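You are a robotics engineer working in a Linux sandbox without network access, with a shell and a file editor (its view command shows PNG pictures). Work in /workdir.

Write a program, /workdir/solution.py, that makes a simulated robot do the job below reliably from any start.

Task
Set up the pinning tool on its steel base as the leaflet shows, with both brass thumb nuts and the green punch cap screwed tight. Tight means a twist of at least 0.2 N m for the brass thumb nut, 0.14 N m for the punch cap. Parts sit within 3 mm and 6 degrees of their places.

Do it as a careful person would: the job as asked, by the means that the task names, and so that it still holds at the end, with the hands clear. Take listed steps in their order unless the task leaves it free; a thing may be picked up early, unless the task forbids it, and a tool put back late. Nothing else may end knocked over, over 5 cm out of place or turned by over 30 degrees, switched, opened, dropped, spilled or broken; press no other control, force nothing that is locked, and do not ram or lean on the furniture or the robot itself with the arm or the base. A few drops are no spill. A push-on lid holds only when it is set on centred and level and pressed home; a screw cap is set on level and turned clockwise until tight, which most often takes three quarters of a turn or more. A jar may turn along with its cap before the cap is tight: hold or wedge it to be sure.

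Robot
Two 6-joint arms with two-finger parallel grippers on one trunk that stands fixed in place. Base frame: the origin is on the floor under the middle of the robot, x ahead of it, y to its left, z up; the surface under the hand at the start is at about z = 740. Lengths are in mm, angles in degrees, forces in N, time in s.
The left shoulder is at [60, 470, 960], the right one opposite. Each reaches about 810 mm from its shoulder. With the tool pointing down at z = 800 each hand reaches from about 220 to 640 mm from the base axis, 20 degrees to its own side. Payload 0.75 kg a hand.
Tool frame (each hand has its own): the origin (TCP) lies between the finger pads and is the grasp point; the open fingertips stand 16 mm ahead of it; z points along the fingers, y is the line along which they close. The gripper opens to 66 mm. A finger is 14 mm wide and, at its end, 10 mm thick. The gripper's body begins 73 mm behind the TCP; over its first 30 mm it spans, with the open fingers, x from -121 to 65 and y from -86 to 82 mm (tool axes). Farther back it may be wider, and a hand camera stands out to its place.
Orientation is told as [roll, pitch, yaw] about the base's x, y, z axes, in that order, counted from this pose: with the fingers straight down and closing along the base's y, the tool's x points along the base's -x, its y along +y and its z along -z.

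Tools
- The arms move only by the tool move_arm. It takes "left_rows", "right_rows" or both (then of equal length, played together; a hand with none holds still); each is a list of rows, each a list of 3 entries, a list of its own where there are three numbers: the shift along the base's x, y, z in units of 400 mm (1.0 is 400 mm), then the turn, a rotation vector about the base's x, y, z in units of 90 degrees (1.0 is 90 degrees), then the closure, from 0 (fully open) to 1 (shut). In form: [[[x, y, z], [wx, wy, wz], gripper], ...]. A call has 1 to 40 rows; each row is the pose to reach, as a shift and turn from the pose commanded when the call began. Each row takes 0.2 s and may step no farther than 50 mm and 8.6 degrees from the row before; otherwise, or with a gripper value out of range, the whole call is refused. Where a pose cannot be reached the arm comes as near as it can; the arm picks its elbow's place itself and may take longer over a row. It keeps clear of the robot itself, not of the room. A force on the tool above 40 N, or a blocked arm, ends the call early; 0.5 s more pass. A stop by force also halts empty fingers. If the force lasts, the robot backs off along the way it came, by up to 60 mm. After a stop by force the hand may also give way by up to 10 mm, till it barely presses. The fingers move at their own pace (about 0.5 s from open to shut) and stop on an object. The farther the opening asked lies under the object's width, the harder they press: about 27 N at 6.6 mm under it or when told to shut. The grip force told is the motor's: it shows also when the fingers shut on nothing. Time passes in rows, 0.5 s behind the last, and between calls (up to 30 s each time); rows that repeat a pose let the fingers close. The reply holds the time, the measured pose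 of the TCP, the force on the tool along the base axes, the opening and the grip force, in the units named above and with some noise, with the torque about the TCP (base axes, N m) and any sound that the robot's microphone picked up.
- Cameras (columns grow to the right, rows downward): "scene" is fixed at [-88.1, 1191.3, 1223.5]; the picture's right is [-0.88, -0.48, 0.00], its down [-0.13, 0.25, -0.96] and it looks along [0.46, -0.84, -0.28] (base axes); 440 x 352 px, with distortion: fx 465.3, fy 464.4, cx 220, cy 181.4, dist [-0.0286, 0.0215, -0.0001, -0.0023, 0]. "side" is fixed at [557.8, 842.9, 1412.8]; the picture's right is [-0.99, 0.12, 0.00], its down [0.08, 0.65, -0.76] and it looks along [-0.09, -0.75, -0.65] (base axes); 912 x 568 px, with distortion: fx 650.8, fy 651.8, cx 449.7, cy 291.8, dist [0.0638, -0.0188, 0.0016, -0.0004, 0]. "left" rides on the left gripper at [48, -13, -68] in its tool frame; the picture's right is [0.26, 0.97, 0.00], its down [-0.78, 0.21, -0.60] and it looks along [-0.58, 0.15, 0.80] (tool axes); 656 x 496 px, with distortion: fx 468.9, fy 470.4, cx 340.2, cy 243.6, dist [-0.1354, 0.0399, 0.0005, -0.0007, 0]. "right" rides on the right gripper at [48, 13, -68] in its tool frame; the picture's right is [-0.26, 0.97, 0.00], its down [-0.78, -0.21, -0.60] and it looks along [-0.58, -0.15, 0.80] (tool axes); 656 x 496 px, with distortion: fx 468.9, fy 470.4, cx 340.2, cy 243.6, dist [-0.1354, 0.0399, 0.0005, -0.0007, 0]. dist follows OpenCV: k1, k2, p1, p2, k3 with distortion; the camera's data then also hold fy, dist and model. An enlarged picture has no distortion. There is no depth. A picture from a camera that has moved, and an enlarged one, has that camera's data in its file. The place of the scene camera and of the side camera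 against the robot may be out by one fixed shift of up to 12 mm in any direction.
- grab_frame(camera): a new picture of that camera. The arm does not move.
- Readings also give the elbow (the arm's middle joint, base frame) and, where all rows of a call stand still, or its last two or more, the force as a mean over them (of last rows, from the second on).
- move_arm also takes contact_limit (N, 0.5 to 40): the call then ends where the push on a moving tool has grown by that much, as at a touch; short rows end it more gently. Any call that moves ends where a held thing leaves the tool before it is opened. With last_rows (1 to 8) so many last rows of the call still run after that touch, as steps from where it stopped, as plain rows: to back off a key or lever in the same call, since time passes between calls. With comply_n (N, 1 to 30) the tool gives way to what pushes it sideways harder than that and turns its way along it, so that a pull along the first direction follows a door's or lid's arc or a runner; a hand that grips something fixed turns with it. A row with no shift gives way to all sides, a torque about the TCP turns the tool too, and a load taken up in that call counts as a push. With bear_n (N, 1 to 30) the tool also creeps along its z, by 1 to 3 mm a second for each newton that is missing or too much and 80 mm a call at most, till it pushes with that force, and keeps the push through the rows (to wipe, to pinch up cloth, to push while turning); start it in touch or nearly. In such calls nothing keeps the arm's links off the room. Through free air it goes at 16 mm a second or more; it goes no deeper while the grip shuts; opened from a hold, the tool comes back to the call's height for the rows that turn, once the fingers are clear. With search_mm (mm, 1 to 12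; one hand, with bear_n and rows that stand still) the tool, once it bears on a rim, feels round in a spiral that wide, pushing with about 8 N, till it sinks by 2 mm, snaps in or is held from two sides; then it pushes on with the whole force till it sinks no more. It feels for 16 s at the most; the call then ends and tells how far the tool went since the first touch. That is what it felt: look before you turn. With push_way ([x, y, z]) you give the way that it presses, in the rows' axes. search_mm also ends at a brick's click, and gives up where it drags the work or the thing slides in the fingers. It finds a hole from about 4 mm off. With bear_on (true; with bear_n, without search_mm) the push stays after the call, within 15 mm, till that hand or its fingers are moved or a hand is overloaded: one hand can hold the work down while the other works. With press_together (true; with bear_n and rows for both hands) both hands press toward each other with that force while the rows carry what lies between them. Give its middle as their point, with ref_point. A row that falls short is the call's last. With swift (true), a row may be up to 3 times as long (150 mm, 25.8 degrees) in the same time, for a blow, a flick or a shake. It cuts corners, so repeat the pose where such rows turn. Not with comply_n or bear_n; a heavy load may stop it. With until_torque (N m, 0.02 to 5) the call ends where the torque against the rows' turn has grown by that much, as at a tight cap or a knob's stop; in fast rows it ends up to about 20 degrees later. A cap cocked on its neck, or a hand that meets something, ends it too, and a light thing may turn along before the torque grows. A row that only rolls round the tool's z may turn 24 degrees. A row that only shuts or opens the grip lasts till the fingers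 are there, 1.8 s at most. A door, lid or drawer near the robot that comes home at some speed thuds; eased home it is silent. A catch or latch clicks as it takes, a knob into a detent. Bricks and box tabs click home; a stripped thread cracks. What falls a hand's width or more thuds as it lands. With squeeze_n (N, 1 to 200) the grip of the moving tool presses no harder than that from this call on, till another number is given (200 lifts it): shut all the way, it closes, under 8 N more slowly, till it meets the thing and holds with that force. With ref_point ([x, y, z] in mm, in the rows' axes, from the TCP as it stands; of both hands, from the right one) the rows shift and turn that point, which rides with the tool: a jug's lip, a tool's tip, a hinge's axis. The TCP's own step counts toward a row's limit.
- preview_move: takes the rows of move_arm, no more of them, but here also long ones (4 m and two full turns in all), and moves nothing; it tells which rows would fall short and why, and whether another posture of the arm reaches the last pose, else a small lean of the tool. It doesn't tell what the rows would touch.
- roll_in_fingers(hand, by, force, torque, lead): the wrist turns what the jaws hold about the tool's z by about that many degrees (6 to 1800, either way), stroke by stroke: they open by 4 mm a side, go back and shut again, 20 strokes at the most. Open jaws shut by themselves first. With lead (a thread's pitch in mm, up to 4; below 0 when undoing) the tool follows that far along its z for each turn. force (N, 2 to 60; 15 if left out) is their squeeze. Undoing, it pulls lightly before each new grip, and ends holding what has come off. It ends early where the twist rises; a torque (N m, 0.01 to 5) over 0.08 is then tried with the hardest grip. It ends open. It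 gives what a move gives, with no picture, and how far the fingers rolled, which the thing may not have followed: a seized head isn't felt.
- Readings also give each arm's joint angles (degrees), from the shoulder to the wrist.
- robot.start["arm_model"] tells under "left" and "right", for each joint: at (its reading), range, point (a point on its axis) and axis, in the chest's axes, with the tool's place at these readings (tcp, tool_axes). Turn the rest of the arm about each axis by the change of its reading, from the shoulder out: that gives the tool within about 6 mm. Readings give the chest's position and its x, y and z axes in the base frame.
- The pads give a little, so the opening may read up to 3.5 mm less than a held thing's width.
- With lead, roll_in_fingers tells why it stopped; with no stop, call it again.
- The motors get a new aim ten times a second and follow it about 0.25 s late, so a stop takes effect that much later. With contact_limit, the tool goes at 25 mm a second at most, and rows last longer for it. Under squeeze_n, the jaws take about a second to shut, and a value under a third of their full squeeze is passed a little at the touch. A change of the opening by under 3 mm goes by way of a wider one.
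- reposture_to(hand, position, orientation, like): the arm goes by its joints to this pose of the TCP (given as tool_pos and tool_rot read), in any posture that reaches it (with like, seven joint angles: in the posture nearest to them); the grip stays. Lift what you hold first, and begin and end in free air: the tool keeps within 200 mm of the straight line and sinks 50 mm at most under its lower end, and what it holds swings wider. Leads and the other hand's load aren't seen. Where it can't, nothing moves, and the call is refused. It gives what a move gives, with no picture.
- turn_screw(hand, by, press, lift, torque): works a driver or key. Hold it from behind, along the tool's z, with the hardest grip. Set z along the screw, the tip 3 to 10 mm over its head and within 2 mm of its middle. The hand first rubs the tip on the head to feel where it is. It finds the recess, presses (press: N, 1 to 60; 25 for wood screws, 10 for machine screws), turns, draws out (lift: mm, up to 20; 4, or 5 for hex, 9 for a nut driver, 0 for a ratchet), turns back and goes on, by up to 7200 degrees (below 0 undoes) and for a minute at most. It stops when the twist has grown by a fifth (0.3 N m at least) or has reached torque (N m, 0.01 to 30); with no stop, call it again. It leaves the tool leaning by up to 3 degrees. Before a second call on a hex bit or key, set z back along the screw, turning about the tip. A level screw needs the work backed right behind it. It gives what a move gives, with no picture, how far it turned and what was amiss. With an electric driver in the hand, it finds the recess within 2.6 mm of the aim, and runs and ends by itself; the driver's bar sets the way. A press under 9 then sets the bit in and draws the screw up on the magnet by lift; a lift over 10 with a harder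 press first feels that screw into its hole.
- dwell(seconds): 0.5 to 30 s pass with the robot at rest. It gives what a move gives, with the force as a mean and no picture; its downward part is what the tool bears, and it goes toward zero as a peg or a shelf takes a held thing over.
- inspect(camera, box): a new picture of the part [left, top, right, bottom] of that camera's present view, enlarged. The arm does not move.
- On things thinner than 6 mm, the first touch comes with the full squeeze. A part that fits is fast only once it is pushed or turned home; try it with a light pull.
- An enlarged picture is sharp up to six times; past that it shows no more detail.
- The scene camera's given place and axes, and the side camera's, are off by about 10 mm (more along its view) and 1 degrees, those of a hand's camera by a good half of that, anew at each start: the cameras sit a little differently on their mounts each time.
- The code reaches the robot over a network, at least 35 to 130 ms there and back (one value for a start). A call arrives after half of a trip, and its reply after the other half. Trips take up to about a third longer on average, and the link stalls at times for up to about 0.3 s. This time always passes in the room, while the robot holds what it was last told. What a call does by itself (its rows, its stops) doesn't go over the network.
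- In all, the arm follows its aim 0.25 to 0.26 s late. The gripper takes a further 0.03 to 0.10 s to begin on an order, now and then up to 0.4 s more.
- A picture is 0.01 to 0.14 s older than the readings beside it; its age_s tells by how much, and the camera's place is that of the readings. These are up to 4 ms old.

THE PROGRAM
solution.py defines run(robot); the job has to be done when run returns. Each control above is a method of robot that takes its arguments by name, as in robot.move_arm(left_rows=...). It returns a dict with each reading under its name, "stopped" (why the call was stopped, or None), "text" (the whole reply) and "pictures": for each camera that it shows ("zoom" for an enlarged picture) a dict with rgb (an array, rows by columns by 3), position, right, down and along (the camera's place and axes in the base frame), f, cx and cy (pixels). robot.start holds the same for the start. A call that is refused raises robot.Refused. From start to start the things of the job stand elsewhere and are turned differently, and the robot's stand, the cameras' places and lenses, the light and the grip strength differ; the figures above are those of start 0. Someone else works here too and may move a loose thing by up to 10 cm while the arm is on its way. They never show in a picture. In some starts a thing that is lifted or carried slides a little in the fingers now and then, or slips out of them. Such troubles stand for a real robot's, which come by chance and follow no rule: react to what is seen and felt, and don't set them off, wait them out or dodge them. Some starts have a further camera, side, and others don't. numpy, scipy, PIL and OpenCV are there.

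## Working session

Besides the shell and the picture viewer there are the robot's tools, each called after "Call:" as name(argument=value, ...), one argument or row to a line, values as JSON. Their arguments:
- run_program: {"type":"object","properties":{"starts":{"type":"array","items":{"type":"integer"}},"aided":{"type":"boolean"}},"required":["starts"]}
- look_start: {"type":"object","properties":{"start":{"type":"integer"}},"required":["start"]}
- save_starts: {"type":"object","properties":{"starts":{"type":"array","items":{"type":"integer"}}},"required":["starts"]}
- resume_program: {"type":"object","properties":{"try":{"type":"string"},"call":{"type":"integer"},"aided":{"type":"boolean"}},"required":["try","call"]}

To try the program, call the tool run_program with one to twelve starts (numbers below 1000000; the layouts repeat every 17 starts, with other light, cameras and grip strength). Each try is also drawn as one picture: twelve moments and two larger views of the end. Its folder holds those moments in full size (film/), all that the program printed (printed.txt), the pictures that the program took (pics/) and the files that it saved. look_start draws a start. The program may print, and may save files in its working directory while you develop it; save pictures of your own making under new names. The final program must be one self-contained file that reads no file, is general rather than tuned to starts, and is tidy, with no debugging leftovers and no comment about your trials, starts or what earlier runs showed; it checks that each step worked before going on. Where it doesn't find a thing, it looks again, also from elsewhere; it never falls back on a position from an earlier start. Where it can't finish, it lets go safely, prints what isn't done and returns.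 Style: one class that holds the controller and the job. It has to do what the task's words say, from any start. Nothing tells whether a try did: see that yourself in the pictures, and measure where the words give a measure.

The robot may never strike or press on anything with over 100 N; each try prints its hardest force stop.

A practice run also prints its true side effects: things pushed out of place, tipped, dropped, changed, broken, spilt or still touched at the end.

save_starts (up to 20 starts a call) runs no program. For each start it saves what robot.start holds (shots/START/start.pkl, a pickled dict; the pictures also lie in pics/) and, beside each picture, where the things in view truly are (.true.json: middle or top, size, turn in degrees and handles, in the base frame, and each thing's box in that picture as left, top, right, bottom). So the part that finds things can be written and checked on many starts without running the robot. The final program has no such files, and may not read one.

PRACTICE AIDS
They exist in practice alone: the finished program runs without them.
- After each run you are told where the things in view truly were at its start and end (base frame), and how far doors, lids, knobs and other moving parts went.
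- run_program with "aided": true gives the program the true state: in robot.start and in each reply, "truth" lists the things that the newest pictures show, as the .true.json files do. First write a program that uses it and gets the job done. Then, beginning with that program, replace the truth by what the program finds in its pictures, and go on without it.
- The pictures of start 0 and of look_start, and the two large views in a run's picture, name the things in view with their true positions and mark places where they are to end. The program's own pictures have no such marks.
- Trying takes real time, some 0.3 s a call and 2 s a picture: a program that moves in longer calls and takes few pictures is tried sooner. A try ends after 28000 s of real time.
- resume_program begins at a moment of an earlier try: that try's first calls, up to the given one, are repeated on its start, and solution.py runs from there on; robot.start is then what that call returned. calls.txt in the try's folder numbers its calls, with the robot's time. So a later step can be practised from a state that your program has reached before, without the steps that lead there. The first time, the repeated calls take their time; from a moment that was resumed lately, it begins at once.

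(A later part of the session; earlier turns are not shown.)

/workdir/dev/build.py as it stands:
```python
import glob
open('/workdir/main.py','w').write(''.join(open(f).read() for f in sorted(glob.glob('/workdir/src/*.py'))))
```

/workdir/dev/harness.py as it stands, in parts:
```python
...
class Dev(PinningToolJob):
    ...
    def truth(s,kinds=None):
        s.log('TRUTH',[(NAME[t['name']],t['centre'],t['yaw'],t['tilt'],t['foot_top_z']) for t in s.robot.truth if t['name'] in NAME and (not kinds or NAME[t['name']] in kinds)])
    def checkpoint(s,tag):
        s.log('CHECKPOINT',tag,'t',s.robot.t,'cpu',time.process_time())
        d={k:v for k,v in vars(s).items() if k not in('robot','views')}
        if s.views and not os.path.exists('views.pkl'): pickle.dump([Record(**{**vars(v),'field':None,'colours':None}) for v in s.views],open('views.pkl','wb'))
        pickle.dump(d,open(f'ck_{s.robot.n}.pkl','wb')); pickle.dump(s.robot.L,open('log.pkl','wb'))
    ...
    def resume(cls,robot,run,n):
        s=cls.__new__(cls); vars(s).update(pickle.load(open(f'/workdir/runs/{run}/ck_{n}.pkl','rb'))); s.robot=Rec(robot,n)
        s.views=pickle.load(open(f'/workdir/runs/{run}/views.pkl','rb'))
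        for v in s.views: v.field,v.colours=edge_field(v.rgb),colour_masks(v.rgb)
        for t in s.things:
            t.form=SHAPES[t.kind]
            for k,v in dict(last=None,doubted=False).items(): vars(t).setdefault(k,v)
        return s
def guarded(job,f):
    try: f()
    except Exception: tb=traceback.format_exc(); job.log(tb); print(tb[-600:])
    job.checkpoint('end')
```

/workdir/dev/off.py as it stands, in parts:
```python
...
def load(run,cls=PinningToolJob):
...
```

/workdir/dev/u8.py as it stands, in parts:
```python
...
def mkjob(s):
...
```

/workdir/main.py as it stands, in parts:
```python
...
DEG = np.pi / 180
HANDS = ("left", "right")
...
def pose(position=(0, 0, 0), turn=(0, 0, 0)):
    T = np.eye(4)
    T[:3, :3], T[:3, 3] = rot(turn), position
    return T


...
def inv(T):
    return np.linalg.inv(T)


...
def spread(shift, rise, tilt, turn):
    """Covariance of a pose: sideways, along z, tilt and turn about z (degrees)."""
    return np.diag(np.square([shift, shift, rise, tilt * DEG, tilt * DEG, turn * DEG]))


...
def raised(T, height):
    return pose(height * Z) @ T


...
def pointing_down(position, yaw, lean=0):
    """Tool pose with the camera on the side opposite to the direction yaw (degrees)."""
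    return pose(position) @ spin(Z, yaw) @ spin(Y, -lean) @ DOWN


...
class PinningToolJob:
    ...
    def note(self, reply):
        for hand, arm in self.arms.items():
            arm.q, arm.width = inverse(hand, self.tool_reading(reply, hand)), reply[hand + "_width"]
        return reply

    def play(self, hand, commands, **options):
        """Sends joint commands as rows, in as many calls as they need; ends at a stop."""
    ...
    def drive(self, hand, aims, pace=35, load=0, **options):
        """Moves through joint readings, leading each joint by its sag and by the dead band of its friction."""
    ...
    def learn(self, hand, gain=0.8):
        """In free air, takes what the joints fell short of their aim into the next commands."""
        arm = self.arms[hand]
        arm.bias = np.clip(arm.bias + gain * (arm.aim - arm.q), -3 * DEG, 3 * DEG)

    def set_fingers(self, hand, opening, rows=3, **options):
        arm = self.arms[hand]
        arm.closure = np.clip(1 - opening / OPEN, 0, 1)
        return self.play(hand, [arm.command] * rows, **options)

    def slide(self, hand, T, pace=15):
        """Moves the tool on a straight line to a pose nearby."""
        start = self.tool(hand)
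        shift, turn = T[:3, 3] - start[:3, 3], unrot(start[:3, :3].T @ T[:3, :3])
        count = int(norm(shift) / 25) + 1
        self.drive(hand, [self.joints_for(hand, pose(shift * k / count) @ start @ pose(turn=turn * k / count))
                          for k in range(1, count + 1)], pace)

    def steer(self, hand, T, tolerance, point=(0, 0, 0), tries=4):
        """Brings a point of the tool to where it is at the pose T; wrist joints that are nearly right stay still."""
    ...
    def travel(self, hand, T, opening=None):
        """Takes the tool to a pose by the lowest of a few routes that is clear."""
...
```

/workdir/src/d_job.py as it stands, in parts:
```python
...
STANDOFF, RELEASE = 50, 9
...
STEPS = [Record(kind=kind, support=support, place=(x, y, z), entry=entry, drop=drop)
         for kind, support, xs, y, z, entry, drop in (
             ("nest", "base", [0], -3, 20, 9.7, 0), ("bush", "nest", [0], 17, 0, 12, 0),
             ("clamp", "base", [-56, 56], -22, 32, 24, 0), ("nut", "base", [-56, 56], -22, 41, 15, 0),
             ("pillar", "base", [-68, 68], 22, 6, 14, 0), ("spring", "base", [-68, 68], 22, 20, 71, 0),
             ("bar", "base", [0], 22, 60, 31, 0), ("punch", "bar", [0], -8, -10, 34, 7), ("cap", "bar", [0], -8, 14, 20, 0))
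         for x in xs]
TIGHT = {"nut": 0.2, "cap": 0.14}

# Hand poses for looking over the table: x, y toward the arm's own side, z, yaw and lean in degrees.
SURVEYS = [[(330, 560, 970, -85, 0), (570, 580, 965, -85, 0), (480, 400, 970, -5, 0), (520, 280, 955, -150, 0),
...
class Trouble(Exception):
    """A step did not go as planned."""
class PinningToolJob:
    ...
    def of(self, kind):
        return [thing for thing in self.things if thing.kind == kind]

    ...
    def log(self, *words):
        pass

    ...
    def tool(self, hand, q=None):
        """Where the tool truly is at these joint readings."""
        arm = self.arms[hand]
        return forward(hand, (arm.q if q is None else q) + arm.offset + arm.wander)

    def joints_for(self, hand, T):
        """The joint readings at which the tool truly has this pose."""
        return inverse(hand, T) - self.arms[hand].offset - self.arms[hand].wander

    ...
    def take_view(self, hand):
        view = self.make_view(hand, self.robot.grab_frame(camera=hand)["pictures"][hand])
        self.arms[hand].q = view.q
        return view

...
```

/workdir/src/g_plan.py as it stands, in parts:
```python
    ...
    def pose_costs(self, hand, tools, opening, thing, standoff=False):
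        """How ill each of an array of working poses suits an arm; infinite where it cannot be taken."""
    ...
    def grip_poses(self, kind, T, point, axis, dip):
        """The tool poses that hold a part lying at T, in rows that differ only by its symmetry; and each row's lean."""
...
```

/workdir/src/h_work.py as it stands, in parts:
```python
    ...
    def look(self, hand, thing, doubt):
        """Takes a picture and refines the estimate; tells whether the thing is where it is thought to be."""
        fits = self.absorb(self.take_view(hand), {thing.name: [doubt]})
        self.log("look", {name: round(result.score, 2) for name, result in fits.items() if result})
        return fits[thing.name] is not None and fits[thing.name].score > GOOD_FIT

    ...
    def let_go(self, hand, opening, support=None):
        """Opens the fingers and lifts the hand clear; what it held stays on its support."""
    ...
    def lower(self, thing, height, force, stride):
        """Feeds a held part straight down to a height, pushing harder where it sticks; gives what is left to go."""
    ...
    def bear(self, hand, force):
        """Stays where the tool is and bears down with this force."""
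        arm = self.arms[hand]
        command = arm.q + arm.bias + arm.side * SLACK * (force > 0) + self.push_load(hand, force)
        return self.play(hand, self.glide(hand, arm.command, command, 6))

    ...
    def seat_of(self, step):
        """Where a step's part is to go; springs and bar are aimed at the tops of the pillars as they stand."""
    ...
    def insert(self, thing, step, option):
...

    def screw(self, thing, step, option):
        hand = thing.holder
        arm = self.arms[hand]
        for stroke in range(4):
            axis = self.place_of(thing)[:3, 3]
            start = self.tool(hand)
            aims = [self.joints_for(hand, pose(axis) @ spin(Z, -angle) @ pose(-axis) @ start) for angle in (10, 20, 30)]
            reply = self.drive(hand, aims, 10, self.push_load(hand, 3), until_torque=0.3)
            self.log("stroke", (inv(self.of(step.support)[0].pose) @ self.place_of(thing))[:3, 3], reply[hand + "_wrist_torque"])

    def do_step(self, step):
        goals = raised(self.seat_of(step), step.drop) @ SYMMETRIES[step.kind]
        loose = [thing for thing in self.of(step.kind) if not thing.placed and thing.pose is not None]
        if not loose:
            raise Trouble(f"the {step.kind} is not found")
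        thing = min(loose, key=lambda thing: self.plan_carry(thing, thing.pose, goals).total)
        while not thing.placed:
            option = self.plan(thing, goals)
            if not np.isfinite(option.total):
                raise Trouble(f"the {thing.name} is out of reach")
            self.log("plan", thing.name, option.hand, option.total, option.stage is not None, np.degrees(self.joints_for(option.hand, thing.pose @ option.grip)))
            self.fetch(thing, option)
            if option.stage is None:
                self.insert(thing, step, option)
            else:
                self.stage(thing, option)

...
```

View /workdir/v/a.png

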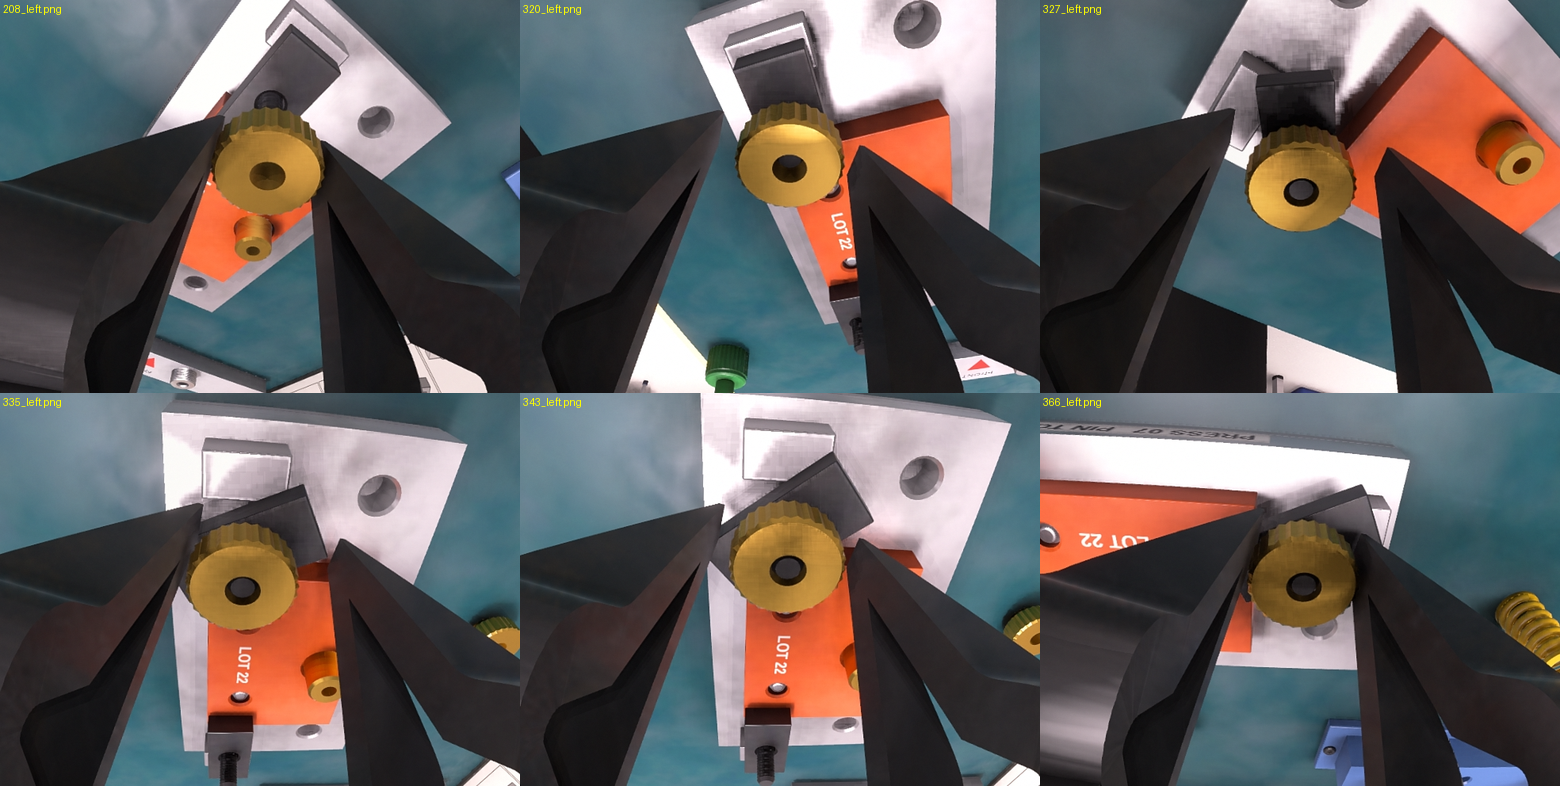

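```bash
cd /workdir
python3 - <<'EOF'
def sub(f,a,b,n=1):
    s=open(f).read(); assert a in s,(f,a); open(f,'w').write(s.replace(a,b) if n==0 else s.replace(a,b,n))
open('src/g_plan.py','a').write('''
    def plan_strokes(self, thing, seat):
        """The hand and the tool's poses, 6 degrees apart, of the best clockwise stroke on a seated nut or cap."""
        screw, best = SCREWS[thing.kind], Record(cost=np.inf)
        tools, leans = self.grip_poses(thing.kind, seat, screw.point, None, screw.dip)
        tools = np.tile(tools[:, ::-1], (1, 2, 1, 1))
        for hand in HANDS:
            costs = self.pose_costs(hand, tools, screw.width + RELEASE, thing) + (leans[:, None] / 14) ** 2
            for count in (31, 26, 21, 16, 11, 8):
                worst = np.lib.stride_tricks.sliding_window_view(costs, count, 1).max(2) + 200 / count
                row, first = np.unravel_index(worst.argmin(), worst.shape)
                if worst.min() < best.cost:
                    best = Record(cost=worst.min(), hand=hand, grips=inv(seat) @ tools[row, first:first + count])
        return best
''')
sub('src/d_job.py','TIGHT = {"nut": 0.2, "cap": 0.14}','''TIGHT = {"nut": 0.2, "cap": 0.14}
SCREWS = {"nut": Record(point=(0, 0, 13), dip=6, width=27.6, tight=0.2),
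          "cap": Record(point=(0, 0, 17), dip=9, width=31.6, tight=0.14)}''')
EOF
python3 dev/build.py; cat > dev/u11.py <<'EOF'
from u8 import *
for s in range(17):
    job=mkjob(s); print(s,end=': ')
    for st in STEPS:
        t=[t for t in job.of(st.kind) if not t.placed][0]; t.pose=job.of(st.support)[0].pose@pose(st.place); t.placed=True
        if st.kind in SCREWS:
            p=job.plan_strokes(t,t.pose); T=t.pose@p.grips; q=np.degrees(job.joints_for(p.hand,T))
            print(st.kind,p.hand[0],f"lean {np.degrees(np.arccos(-T[0,2,2])):.0f} sweep {6*(len(T)-1)} cost {p.cost:.0f} elbow {q[:,2].min():.0f}",np.ptp(q,axis=0).round(),end=' | ')
    print()
EOF
cd dev && (cd ..; python3 dev/u11.py)
```

```text
0: nut l lean 4 sweep 180 cost 8 elbow 76 [  3.   3.   6.   9.   9. 187.] | nut l lean 4 sweep 180 cost 10 elbow 43 [  3.   4.   8.   8.   8. 184.] | cap l lean 0 sweep 180 cost 9 elbow 48 [  0.   1.   1.   0.   1. 180.] | 
1: nut l lean 4 sweep 180 cost 8 elbow 89 [  4.   3.   5.  10.   6. 170.] | nut l lean 4 sweep 180 cost 8 elbow 57 [  3.   3.   6.   8.   7. 185.] | cap l lean 0 sweep 180 cost 8 elbow 71 [  0.   0.   1.   0.   0. 180.] | 
2: nut l lean 4 sweep 180 cost 8 elbow 63 [  3.   4.   7.   8.  10. 185.] | nut r lean 4 sweep 180 cost 8 elbow 65 [  3.   3.   5.   9.   7. 186.] | cap r lean 20 sweep 120 cost 14 elbow 45 [ 12.  11.  21.  38.  23. 142.] | 
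3: nut l lean 4 sweep 180 cost 8 elbow 60 [  3.   3.   6.   9.   7. 186.] | nut l lean 4 sweep 180 cost 8 elbow 89 [  3.   2.   4.  10.   6. 189.] | cap l lean 0 sweep 180 cost 8 elbow 65 [  0.   0.   1.   0.   0. 180.] | 
4: nut l lean 4 sweep 180 cost 9 elbow 47 [  3.   4.   8.   8.   8. 184.] | nut r lean 4 sweep 180 cost 8 elbow 49 [  3.   4.   8.   8.   8. 185.] | cap r lean 0 sweep 180 cost 8 elbow 56 [  0.   1.   1.   0.   0. 180.] | 
5: nut l lean 4 sweep 180 cost 8 elbow 71 [  3.   4.   7.   9.   9. 186.] | nut r lean 4 sweep 180 cost 9 elbow 53 [  3.   3.   6.   8.   7. 185.] | cap l lean 4 sweep 180 cost 10 elbow 41 [  2.   4.   8.   8.   8. 183.] | 
6: nut l lean 4 sweep 180 cost 8 elbow 111 [  4.   2.   4.  11.   8. 191.] | nut l lean 4 sweep 180 cost 8 elbow 91 [  3.   3.   5.  10.   8. 188.] | cap l lean 4 sweep 180 cost 8 elbow 90 [  4.   3.   5.   9.   6. 171.] | 
7: nut l lean 4 sweep 180 cost 8 elbow 60 [  2.   4.   8.   8.  10. 185.] | nut l lean 20 sweep 120 cost 15 elbow 41 [ 12.  11.  22.  39.  24. 143.] | cap l lean 20 sweep 120 cost 14 elbow 45 [ 12.  11.  20.  38.  23. 142.] | 
8: nut l lean 4 sweep 180 cost 8 elbow 87 [  3.   2.   4.  10.   6. 188.] | nut l lean 4 sweep 180 cost 9 elbow 50 [  3.   3.   7.   8.   8. 185.] | cap l lean 0 sweep 180 cost 8 elbow 76 [  0.   0.   1.   0.   0. 180.] | 
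9: nut l lean 4 sweep 180 cost 8 elbow 89 [  3.   3.   5.   9.   8. 188.] | nut l lean 4 sweep 180 cost 8 elbow 58 [  2.   4.   8.   8.  10. 185.] | cap l lean 0 sweep 180 cost 8 elbow 66 [  0.   0.   1.   0.   0. 180.] | 
10: nut l lean 4 sweep 180 cost 8 elbow 98 [  3.   3.   5.  10.   8. 189.] | nut l lean 4 sweep 180 cost 8 elbow 75 [  3.   3.   6.   9.   9. 186.] | cap l lean 0 sweep 180 cost 8 elbow 79 [  0.   0.   1.   0.   0. 180.] | 
11: nut l lean 4 sweep 180 cost 8 elbow 106 [  4.   2.   3.  11.   6. 191.] | nut l lean 4 sweep 180 cost 8 elbow 72 [  4.   3.   6.   9.   7. 172.] | cap l lean 4 sweep 180 cost 8 elbow 81 [  4.   3.   5.   9.   6. 172.] | 
12: nut l lean 4 sweep 180 cost 8 elbow 99 [  5.   3.   5.  10.   6. 169.] | nut l lean 4 sweep 180 cost 8 elbow 125 [  6.   2.   4.  13.   5. 164.] | cap l lean 4 sweep 180 cost 8 elbow 108 [  5.   2.   4.  10.   5. 168.] | 
13: nut l lean 4 sweep 180 cost 8 elbow 75 [  3.   3.   7.   9.   9. 186.] | nut r lean 4 sweep 180 cost 8 elbow 61 [  3.   3.   5.   9.   7. 186.] | cap l lean 0 sweep 180 cost 9 elbow 47 [  0.   1.   1.   0.   1. 180.] | 
14: nut l lean 4 sweep 180 cost 9 elbow 45 [  3.   4.   8.   8.   8. 184.] | nut r lean 4 sweep 180 cost 8 elbow 76 [  3.   2.   4.   9.   6. 187.] | cap r lean 0 sweep 180 cost 10 elbow 42 [  0.   1.   1.   0.   1. 180.] | 
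15: nut l lean 4 sweep 180 cost 8 elbow 59 [  3.   3.   6.   9.   7. 186.] | nut l lean 4 sweep 180 cost 8 elbow 90 [  3.   3.   5.   9.   8. 188.] | cap l lean 0 sweep 180 cost 8 elbow 83 [  0.   0.   1.   0.   0. 180.] | 
16: nut l lean 4 sweep 180 cost 8 elbow 84 [  3.   2.   4.   9.   7. 188.] | nut r lean 4 sweep 180 cost 8 elbow 66 [  3.   3.   5.   9.   7. 186.] | cap l lean 0 sweep 180 cost 8 elbow 56 [  0.   1.   1.   0.   0. 180.] | 
```

```bash
cd /workdir; python3 - <<'EOF'
def sub(f,a,b,n=1):
    s=open(f).read(); assert a in s,(f,a); open(f,'w').write(s.replace(a,b) if n==0 else s.replace(a,b,n))
sub('src/g_plan.py',"""        tools = np.tile(tools[:, ::-1], (1, 2, 1, 1))
""","""        tools[leans == 0, :, :2, 3] = seat[:2, 3]
        tools, lean_costs = np.tile(tools[:, ::-1], (1, 2, 1, 1)), (leans / 14) ** 2 + 2 * (leans != 0)
""")
sub('src/g_plan.py',"+ (leans[:, None] / 14) ** 2","+ lean_costs[:, None]")
sub('src/g_plan.py',"(31, 26, 21, 16, 11, 8)","(26, 21, 16, 11, 8)")
sub('src/d_job.py','''SCREWS = {"nut": Record(point=(0, 0, 13), dip=6, width=27.6, tight=0.2),
          "cap": Record(point=(0, 0, 17), dip=9, width=31.6, tight=0.14)}''','''SCREWS = {"nut": Record(point=(0, 0, 13), dip=6, width=27.6, thread=7, tight=0.2),
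          "cap": Record(point=(0, 0, 17), dip=9, width=31.6, thread=5, tight=0.14)}''')
s=open('src/h_work.py').read()
a=s.index("    def screw(self"); b=s.index("    def do_step")
s=s[:a]+'''    def sweep(self, hand, tools, **options):
        """Moves each joint by as much as it changes along these poses of the tool."""
        joints = self.joints_for(hand, tools)
        return self.drive(hand, self.arms[hand].q + joints[1:] - joints[0], **options)

    def tighten(self, thing, step):
        """Turns a nut or cap that stands on its thread, stroke by stroke, till the twist is high enough."""
        screw, plan = SCREWS[thing.kind], self.plan_strokes(thing, self.seat_of(step))
        if not np.isfinite(plan.cost):
            raise Trouble(f"the {thing.name} cannot be turned from any side")
        hand, arm, height = plan.hand, self.arms[plan.hand], screw.thread
        self.travel(hand, raised(self.seat_of(step), height + 25) @ plan.grips[0], screw.width + RELEASE)
        self.look(hand, thing, spread(0.5, 3, 2, 4))
        self.slide(hand, raised(self.seat_of(step), height) @ plan.grips[0], pace=8)
        for stroke in range(600 // len(plan.grips)):
            heights = np.linspace(height, max(height - len(plan.grips) / 30, 0), len(plan.grips))
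            tools = np.array([raised(self.seat_of(step), z) @ grip for z, grip in zip(heights, plan.grips)])
            self.learn(hand)
            self.steer(hand, tools[0], 1.8, 10 * Z, 3)
            self.set_fingers(hand, 0, rows=4)
            width, before = arm.width, inv(self.seat_of(step)) @ self.tool(hand) @ inv(plan.grips[0])
            reply = self.sweep(hand, tools, until_torque=screw.tight + 0.1)
            self.log("stroke", stroke, height, before[:3, 3], (inv(self.seat_of(step)) @ self.tool(hand) @ inv(plan.grips[-1]))[:3, 3], width, reply[hand + "_wrist_torque"], reply[hand + "_ft_force"], arm.q[5] / DEG)
            if reply["stopped"]:
                return hand
            self.set_fingers(hand, screw.width + RELEASE, rows=2)
            self.debug_stroke(hand, stroke)
            height = heights[-1]
            self.sweep(hand, raised(self.seat_of(step), height) @ plan.grips[::-1])

'''+s[b:]
open('src/h_work.py','w').write(s)
EOF
python3 dev/build.py
cat > solution.py <<'EOF'
import sys; sys.path.insert(0,'/workdir/dev')
from harness import *
class Exp(Dev):
    def debug_stroke(s,hand,k):
        if k%3==2 or k>10: s.take_view(hand); s.truth(['nut','clamp'])
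    def go(s):
        step=STEPS[4]; hand='left'; arm=s.arms[hand]; thing=arm.held; base=s.of('base')[0]
        s.lower(thing,s.seat_of(step)[2,3]+5,3,4); s.bear(hand,0)
        s.let_go(hand,37,base); thing.placed=True
        hand=s.tighten(thing,step); arm=s.arms[hand]
        s.checkpoint('stop')
        s.take_view(hand); s.truth(['nut','clamp'])
        for k in range(15):
            c=arm.command.copy(); c[5]+=1.0*DEG*(1 if k<6 else 3)
            r=s.play(hand,[c,c,c])
            s.log('more',k,np.degrees(c[5]),np.degrees(arm.q[5]),'tq',r[hand+'_wrist_torque'],arm.width,r['stopped'])
            if k%3==2: s.take_view(hand); s.truth(['nut','clamp'])
def run(robot):
    job=Exp.resume(robot,'012_start9',188)
    guarded(job,job.go)
EOF
```

```text
(no output)
```

Call:
resume_program(
  try="012_start9",
  call=188,
  aided=true,
)

```text
start 9: the program ran to its end; ended at 581 s after 116 calls; force stops 0; side effects: tool nut1 is still touched; picture: runs/014_start9/film.png
truly, at the start (base frame, mm): tool base middle [450.0, 126.0, 768.0], turned -86.0 degrees; nest block middle [398.0, -57.0, 746.0], turned 90.0 degrees; anvil bush middle [347.0, 191.0, 752.0], turned 128.0 degrees; strap clamp middle [384.0, -242.0, 744.0], turned 8.0 degrees; guide pillar middle [576.0, 368.0, 788.0], turned -90.0 degrees; die spring middle [461.0, 295.0, 760.0], turned -178.0 degrees; strap clamp middle [362.0, 40.0, 744.0], turned -88.0 degrees; guide pillar middle [576.0, 252.0, 788.0], turned -90.0 degrees; die spring middle [417.0, 279.0, 760.0], turned 107.0 degrees; top bar middle [550.0, -72.0, 752.0], turned -179.0 degrees; punch middle [533.0, 428.0, 746.0], turned -92.0 degrees; brass thumb nut middle [561.0, 127.0, 747.0], turned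 -102.0 degrees; brass thumb nut middle [422.0, 339.0, 747.0], turned -85.0 degrees; punch cap middle [325.0, -28.0, 757.0], turned 126.0 degrees; yellow plug middle [355.0, -309.0, 746.0], turned 0.0 degrees; blue plug middle [390.0, -321.0, 746.0], turned 0.0 degrees
truly, at the end (base frame, mm): tool base middle [449.0, 127.0, 768.0], turned -86.0 degrees; nest block middle [446.0, 126.0, 766.0], turned -86.0 degrees; anvil bush middle [464.0, 128.0, 772.0], turned 131.0 degrees; strap clamp middle [432.0, 70.0, 776.0], turned -85.0 degrees; guide pillar middle [576.0, 368.0, 788.0], turned -90.0 degrees; die spring middle [461.0, 295.0, 760.0], turned -178.0 degrees; strap clamp middle [424.0, 181.0, 776.0], turned -86.0 degrees; guide pillar middle [576.0, 252.0, 788.0], turned -90.0 degrees; die spring middle [376.0, 306.0, 760.0], turned 105.0 degrees; top bar middle [550.0, -72.0, 752.0], turned -179.0 degrees; punch middle [533.0, 428.0, 746.0], turned -92.0 degrees; brass thumb nut middle [561.0, 127.0, 747.0], turned -102.0 degrees; brass thumb nut middle [423.0, 181.0, 788.0], turned -103.0 degrees; punch cap middle [325.0, -28.0, 757.0], turned 126.0 degrees; leaflet middle [745.0, 100.0, 873.0], turned -90.0 degrees; yellow plug middle [355.0, -309.0, 746.0], turned 0.0 degrees
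```

```bash
cd /workdir; grep -v "travel" runs/014_start9/log.txt | sed -e "s/('nut', \[561[^)]*), //" -e "s/('clamp', \[43[^)]*), //" -e "s/\.0,/,/g" | cut -c1-200
```

```text
189   lower 0 1.32 [426.81 181.73] [0.9, -1, 0.8]
190   lower 0 1.33 [426.9  181.77] [-3.1, 2, 0.7]
191   lower 3 1.23 [427.   181.66] [-3.8, 3.4, 4.6]
196 look {'base': (0.81), 'rack': (0.85), 'nest': (0.85), 'pillar 1': (0.78), 'clamp 2': (0.64), 'spring 2': (0.01), 'nut 2': (0.73), 'bush': (0.86)}
197 steer 0 1.08
199 stroke 0 7 [ 0.11 -0.16  6.92] [-0.8   1.33  6.22] 26.30 [-0.02, -0.11, 0.07] [1.7, 1, 0.7] 88.35
204 steer 3 1.58
206 stroke 1 6.13 [-0.09  0.16  6.21] [-0.39  0.35  5.91] 25.90 [-0.05, 0.11, 0.07] [4.9, -5, -5.1] 88.56
209 steer 1 0.96
211 stroke 2 5.27 [-0.52  0.98  5.7 ] [ 0.33 -0.12  5.16] 26.00 [-0.12, -0.16, 0.05] [-3.9, 1.4, 1.8] 88.78
213 TRUTH [('clamp', [425, 180, 776.0], -86, 0, [772, 781.0]), ('nut', [424, 181, 794.0], -170, 0, [787, 802.0])]
215 steer 1 0.86
217 stroke 3 4.40 [ 0.27 -0.63  3.29] [-1.26  1.13  3.23] 26.10 [0, -0.15, 0.01] [2.9, -0.9, -4.2] 88.68
220 steer 1 1.03
222 stroke 4 3.53 [-0.05 -0.67  3.4 ] [-1.21  0.98  2.98] 25.80 [0.08, 0.2, 0.08] [2.1, -1.5, 0.7] 88.62
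226 steer 2 1.48
228 stroke 5 2.67 [-0.18  0.67  3.42] [-0.04  0.33  3.01] 25.90 [-0.06, 0.01, 0.07] [2.6, -2.2, -4.2] 88.74
230 TRUTH [('clamp', [425, 180, 776.0], -86, 0, [772, 781.0]), ('nut', [424, 181, 793.0], 100, 0, [785, 800.0])]
232 steer 1 0.82
234 stroke 6 1.80 [-0.3  -0.17  1.3 ] [-0.49  0.55  0.68] 25.80 [0.12, -0.07, 0.04] [-3.1, 1.6, 1.3] 88.83
238 steer 2 1.68
240 stroke 7 0.93 [-0.2  -0.36 -0.59] [-0.64 -0.09 -0.98] 25.90 [-0.14, -0.01, 0.04] [4.4, -3.9, -6.0] 88.39
243 steer 1 0.37
245 stroke 8 0.07 [-0.4  -0.14 -0.11] [-0.81 -0.06 -0.72] 26.00 [0, -0.06, 0.03] [-2.1, -0.4, 0.4] 88.13
247 TRUTH [('clamp', [425, 180, 776.0], -86, 0, [772, 781.0]), ('nut', [424, 181, 791.0], 10, 0, [784, 799.0])]
251 steer 3 2.68
253 stroke 9 0.00 [-0.48 -1.15 -2.19] [-1.81 -0.43 -2.59] 26.20 [0.04, -0.06, 0.05] [6.4, -4.1, -6.3] 89.00
256 steer 1 0.99
258 stroke 10 0.00 [-1.01  0.16  0.5 ] [-0.11 -1.39 -0.22] 25.90 [-0.1, -0.02, 0.05] [-7, 3.1, 2.4] 88.07
261 steer 1 1.34
263 stroke 11 0.00 [-1.   -0.84 -0.8 ] [-0.87 -0.82 -1.39] 26.20 [0.08, -0.08, 0.03] [4.6, -2.7, -1.7] 89.16
265 TRUTH [('clamp', [424, 181, 776.0], -86, 0, [772, 781.0]), ('nut', [423, 181, 790.0], -80, 0, [782, 797.0])]
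267 steer 1 1.10
269 stroke 12 0.00 [-0.69 -0.93 -0.09] [-0.91 -0.76 -0.62] 26.10 [-0.09, -0.13, 0.07] [-3.4, 0.7, -0.7] 88.49
271 TRUTH [('clamp', [424, 181, 776.0], -86, 0, [772, 781.0]), ('nut', [423, 181, 789.0], 130, 0, [782, 797.0])]
275 steer 3 1.57
277 stroke 13 0.00 [-1.58  1.65  0.31] [ 1.11 -2.24 -0.32] 26.00 [-0.13, -0.04, 0.03] [0.5, -2.3, 0.1] 88.81
279 TRUTH [('clamp', [424, 181, 776.0], -86, 0, [772, 781.0]), ('nut', [423, 181, 789.0], -20, 0, [781, 796.0])]
281 steer 1 1.16
283 TEXT ['stopped in row 15 (left hand): the torque grew by the amount asked; the commanded pose is now the measured one']
283 stopped stopped in row 15 (left hand): the torque grew by the amount asked; the commanded pose is now the measured one
283 stroke 14 0.00 [-0.5  -1.43 -0.39] [-1.46 -1.37 -0.5 ] 26.00 [-0.02, -0.13, -0.13] [-0.3, 0.2, -2.2] 20.73
283 CHECKPOINT stop t 561.40 cpu 6.79
284 TRUTH [('clamp', [424, 181, 776.0], -86, 0, [772, 781.0]), ('nut', [423, 181, 788.0], -100, 0, [781, 796.0])]
285 more 0 21.73 20.53 tq [-0.04, 0.16, 0.09] 26.00 None
286 more 1 22.73 21.06 tq [-0.06, 0.15, 0.3] 26.00 None
287 more 2 23.73 22.15 tq [0, 0.1, 0.3] 26.00 None
288 TRUTH [('clamp', [424, 181, 776.0], -86, 0, [772, 781.0]), ('nut', [423, 181, 788.0], -101, 0, [781, 796.0])]
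289 more 3 24.73 23.72 tq [0.12, -0.03, 0.31] 26.30 None
290 more 4 25.73 24.50 tq [0.05, -0.08, 0.25] 26.30 None
291 more 5 26.73 25.63 tq [0.05, 0, 0.27] 26.40 None
292 TRUTH [('clamp', [424, 181, 776.0], -86, 0, [772, 781.0]), ('nut', [423, 181, 788.0], -102, 0, [781, 796.0])]
293 more 6 29.73 28.45 tq [0.05, -0.04, 0.31] 26.40 None
294 more 7 32.73 31.27 tq [-0.04, 0.14, 0.24] 26.70 None
295 more 8 35.73 35.16 tq [0, 0.1, 0.16] 26.80 None
296 TRUTH [('clamp', [424, 181, 776.0], -86, 0, [772, 781.0]), ('nut', [423, 181, 788.0], -103, 0, [781, 796.0])]
297 more 9 38.73 37.87 tq [0, 0.05, 0.16] 26.80 None
298 more 10 41.73 40.92 tq [0.01, -0.05, 0.17] 26.40 None
299 more 11 44.73 44.73 tq [0, 0.11, 0.07] 26.40 None
300 TRUTH [('clamp', [424, 181, 776.0], -86, 0, [772, 781.0]), ('nut', [423, 181, 788.0], -103, 0, [781, 796.0])]
301 more 12 47.73 47.70 tq [-0.04, 0.04, 0.03] 26.20 None
302 more 13 50.73 50.60 tq [-0.06, -0.09, 0.12] 26.20 None
303 more 14 53.73 53.06 tq [-0.03, -0.02, 0.25] 26.20 None
304 TRUTH [('clamp', [424, 181, 776.0], -86, 0, [772, 781.0]), ('nut', [423, 181, 788.0], -103, 0, [781, 796.0])]
304 CHECKPOINT end t 581.10 cpu 7.28
```

```bash
cd /workdir; cat > solution.py <<'EOF'
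import sys; sys.path.insert(0,'/workdir/dev')
from harness import *
class Exp(Dev):
    def go(s):
        step=STEPS[4]; hand='left'; arm=s.arms[hand]; thing=s.of('nut')[1]; base=s.of('base')[0]
        s.set_fingers(hand,38)
        seat=s.seat_of(step); yaw=np.degrees(np.arctan2(seat[1,0],seat[0,0]))
        cands=[pointing_down(seat[:3,3],yaw+a) for a in (18,198)]
        T0=min(cands,key=lambda T:abs(s.joints_for(hand,T)[5]-arm.q[5]))
        s.slide(hand,raised(T0,16+12)); s.learn(hand)
        for tip,x in ((7,0),(7,3),(3,3),(-3,3),(-3,0)):
            T=raised(T0,16+tip)@pose([-x,0,0])
            s.slide(hand,T); s.learn(hand); s.steer(hand,T,0.8,10*Z,4)
            r=s.set_fingers(hand,0,5); s.log('cfg',tip,x,(inv(s.tool(hand))@seat)[:3,3],r['left_gripper_force'])
            out=[]
            for k in range(12):
                c=arm.command.copy(); c[5]+=3*DEG*(1 if k else 1.3)
                r=s.play(hand,[c]); out.append((-r[hand+'_wrist_torque'][2]*-1,arm.width,r['left_gripper_force']))
            s.log(np.array(out).T)
            s.set_fingers(hand,38); s.take_view(hand); s.truth(['nut','clamp'])
        T=raised(T0,16+7); s.slide(hand,T); s.learn(hand); s.steer(hand,T,0.8,10*Z,4)
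        for tq in (0.22,0.3,0.45):
            r=s.note(s.robot.roll_in_fingers(hand=hand,by=60,force=30,torque=tq,lead=0.1)); s.log(np.degrees(arm.q))
            s.take_view(hand); s.truth(['nut','clamp'])
def run(robot):
    job=Exp.resume(robot,'014_start9',304)
    guarded(job,job.go)
EOF
```

```text
(no output)
```

Call:
resume_program(
  try="014_start9",
  call=304,
  aided=true,
)

```text
start 9: the program ran to its end; ended at 706 s after 99 calls; force stops 0; side effects: none; picture: runs/015_start9/film.png
truly, at the start (base frame, mm): tool base middle [450.0, 126.0, 768.0], turned -86.0 degrees; nest block middle [398.0, -57.0, 746.0], turned 90.0 degrees; anvil bush middle [347.0, 191.0, 752.0], turned 128.0 degrees; strap clamp middle [384.0, -242.0, 744.0], turned 8.0 degrees; guide pillar middle [576.0, 368.0, 788.0], turned -90.0 degrees; die spring middle [461.0, 295.0, 760.0], turned -178.0 degrees; strap clamp middle [362.0, 40.0, 744.0], turned -88.0 degrees; guide pillar middle [576.0, 252.0, 788.0], turned -90.0 degrees; die spring middle [417.0, 279.0, 760.0], turned 107.0 degrees; top bar middle [550.0, -72.0, 752.0], turned -179.0 degrees; punch middle [533.0, 428.0, 746.0], turned -92.0 degrees; brass thumb nut middle [561.0, 127.0, 747.0], turned -102.0 degrees; brass thumb nut middle [422.0, 339.0, 747.0], turned -85.0 degrees; punch cap middle [325.0, -28.0, 757.0], turned 126.0 degrees; yellow plug middle [355.0, -309.0, 746.0], turned 0.0 degrees; blue plug middle [390.0, -321.0, 746.0], turned 0.0 degrees
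truly, at the end (base frame, mm): tool base middle [449.0, 128.0, 768.0], turned -85.0 degrees; nest block middle [446.0, 127.0, 766.0], turned -86.0 degrees; anvil bush middle [463.0, 128.0, 772.0], turned 131.0 degrees; strap clamp middle [432.0, 70.0, 777.0], turned -85.0 degrees; guide pillar middle [576.0, 368.0, 788.0], turned -90.0 degrees; die spring middle [461.0, 295.0, 760.0], turned -178.0 degrees; strap clamp middle [422.0, 181.0, 776.0], turned -88.0 degrees; guide pillar middle [576.0, 252.0, 788.0], turned -90.0 degrees; die spring middle [376.0, 306.0, 760.0], turned 105.0 degrees; top bar middle [550.0, -72.0, 752.0], turned -179.0 degrees; punch middle [533.0, 428.0, 746.0], turned -92.0 degrees; brass thumb nut middle [561.0, 127.0, 747.0], turned -102.0 degrees; brass thumb nut middle [423.0, 182.0, 788.0], turned -115.0 degrees; punch cap middle [325.0, -28.0, 757.0], turned 126.0 degrees; leaflet middle [745.0, 100.0, 873.0], turned -90.0 degrees; yellow plug middle [355.0, -309.0, 746.0], turned 0.0 degrees
```

```bash
cd /workdir; grep -v "travel" runs/015_start9/log.txt | sed -e "s/('nut', \[561[^)]*), //" -e "s/('clamp', \[43[^)]*), //" -e "s/\.0,/,/g" -e 's/  */ /g' | cut -c1-420
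```

```text
308 steer 1 0.78
309 cfg 7 0 [-0.06 0.27 22.41] 27.00
321 [[ 0.22 0.2 0.16 0.16 0.05 0.14 0.24 0.3 0.31 0.34 0.25 0.2 ] [26.8 26.8 26.5 26.3 26. 25.9 26.1 26.1 26.3 26.4 26.7 26.7 ] [27. 27.2 26.8 27.1 27.3 27.6 26.8 27. 27. 26.9 27.4 27. ]]
323 TRUTH [('clamp', [424, 181, 776.0], -86, 0, [772, 781.0]), ('nut', [424, 181, 788.0], -105, 0, [781, 796.0])]
324 steer 0 0.78
325 cfg 7 3 [ 4.11 0.34 23.48] 27.20
337 [[ 0.27 0.25 0.18 0.11 -0.04 0.11 0.2 0.22 0.32 0.26 0.25 0.04] [26.7 26.5 26.5 26.5 26.2 26. 26. 26. 26. 25.9 25.9 25.7 ] [27.2 26.9 26.8 27.5 27.3 26.8 27.5 26.8 27.3 27. 26.6 27. ]]
339 TRUTH [('clamp', [424, 181, 776.0], -86, 0, [772, 781.0]), ('nut', [423, 181, 788.0], -105, 0, [781, 796.0])]
341 steer 1 0.65
342 cfg 3 3 [ 2.85 0.18 18.6 ] 26.90
354 [[ 0.27 0.25 0.21 0.18 0.15 0.05 0.06 0.23 0.35 0.36 0.3 0.27] [26.7 26.8 26.8 26.4 26.4 26.2 26.2 26. 26. 26. 26.5 26.6 ] [27.6 27.1 27.4 26.9 26.8 27.1 26.9 27. 27. 26.9 27.6 26.6 ]]
356 TRUTH [('clamp', [424, 181, 776.0], -86, 0, [772, 781.0]), ('nut', [423, 181, 788.0], -106, 0, [781, 796.0])]
361 steer 4 2.61
362 cfg -3 3 [ 4.95 0.17 15.38] 27.40
370 TEXT ['stopped in row 1 (left hand): the held thing left the tool; the commanded pose is now the measured one']
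370 stopped stopped in row 1 (left hand): the held thing left the tool; the commanded pose is now the measured one
374 [[ 0.28 0.23 -0.01 0.09 0.14 0.21 0.24 -0.05 0.02 0.05 0.02 0. ] [25.9 26. 25.8 25.3 25. 24.9 24.9 0. 0. 0. 0. 0. ] [27.1 26.8 27. 27.5 27.3 26.5 27.2 19.3 18.9 19.3 19.4 19.2 ]]
376 TRUTH [('clamp', [423, 181, 776.0], -86, 0, [772, 781.0]), ('nut', [423, 182, 788.0], -107, 0, [781, 796.0])]
379 steer 2 0.44
380 cfg -3 0 [ 0.34 0.51 13.06] 26.70
392 [[ 0.33 0.22 0.24 0.16 0.13 0.1 0.08 0.22 0.32 0.25 0.4 0.39] [26.4 26.4 26.7 26.7 26.6 26.2 26.2 26. 26. 25.9 26.2 26.2 ] [26.7 27.6 26.8 26.9 27. 27. 26.7 26.8 27.1 27. 26.9 27.5 ]]
394 TRUTH [('clamp', [423, 181, 776.0], -88, 0, [772, 781.0]), ('nut', [423, 182, 788.0], -115, 0, [781, 796.0])]
397 steer 2 0.75
398 TEXT ['fingers rolled: 0.0', 'strokes: 2', 'stopped: the twist at the wrist rose to the torque asked for']
398 [-37.81 34.27 90.11 -1.69 56.24 35.54]
399 TRUTH [('clamp', [423, 181, 776.0], -88, 0, [772, 781.0]), ('nut', [423, 182, 788.0], -115, 0, [781, 796.0])]
400 TEXT ['fingers rolled: 33.0', 'strokes: 2', 'stopped: the twist at the wrist rose to the torque asked for']
400 [-37.86 34.27 90.25 -1.74 55.82 42.23]
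401 TRUTH [('clamp', [422, 181, 776.0], -88, 0, [772, 781.0]), ('nut', [423, 182, 788.0], -115, 0, [781, 796.0])]
402 TEXT ['fingers rolled: 60.0', 'strokes: 1']
402 [-38.06 34.3 90.24 -1.99 55.9 102.26]
403 TRUTH [('clamp', [422, 181, 776.0], -88, 0, [772, 781.0]), ('nut', [423, 182, 788.0], -115, 0, [781, 796.0])]
403 CHECKPOINT end t 705.80 cpu 2.69
```

```bash
cd /workdir
python3 - <<'EOF'
import pickle,glob
for f in sorted(glob.glob('runs/*/log.pkl')):
    try: L=pickle.load(open(f,'rb'))
    except Exception as e: print(f,e); continue
    print(f,[max([d.get(h+'_gripper_force',0) for d in L if isinstance(d,dict)] or [0]) for h in('left','right')])
EOF
```

```text
runs/003_start10/log.pkl [0.2, 0.2]
runs/003_start9/log.pkl [0.2, 0.2]
runs/004_start9/log.pkl [0.2, 0.2]
runs/005_start9/log.pkl [21.0, 0.2]
runs/007_start9/log.pkl [20.2, 0.2]
runs/008_start9/log.pkl [0.2, 0.3]
runs/009_start0/log.pkl [0.2, 0.2]
runs/009_start12/log.pkl [0.2, 0.2]
runs/009_start14/log.pkl [0.2, 0.1]
runs/009_start16/log.pkl [0.2, 0.2]
runs/009_start3/log.pkl [0.1, 0.1]
runs/009_start4/log.pkl [0.1, 0.1]
runs/009_start7/log.pkl [0.2, 0.2]
runs/010_start6/log.pkl [0.2, 0.1]
runs/010_start9/log.pkl [0.2, 0.1]
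runs/011_start9/log.pkl [27.8, 27.4]
runs/012_start9/log.pkl [27.5, 0.2]
runs/013_start9/log.pkl [27.8, 0.2]
runs/014_start9/log.pkl [27.7, 0.2]
runs/015_start9/log.pkl [27.6, 0.2]
```

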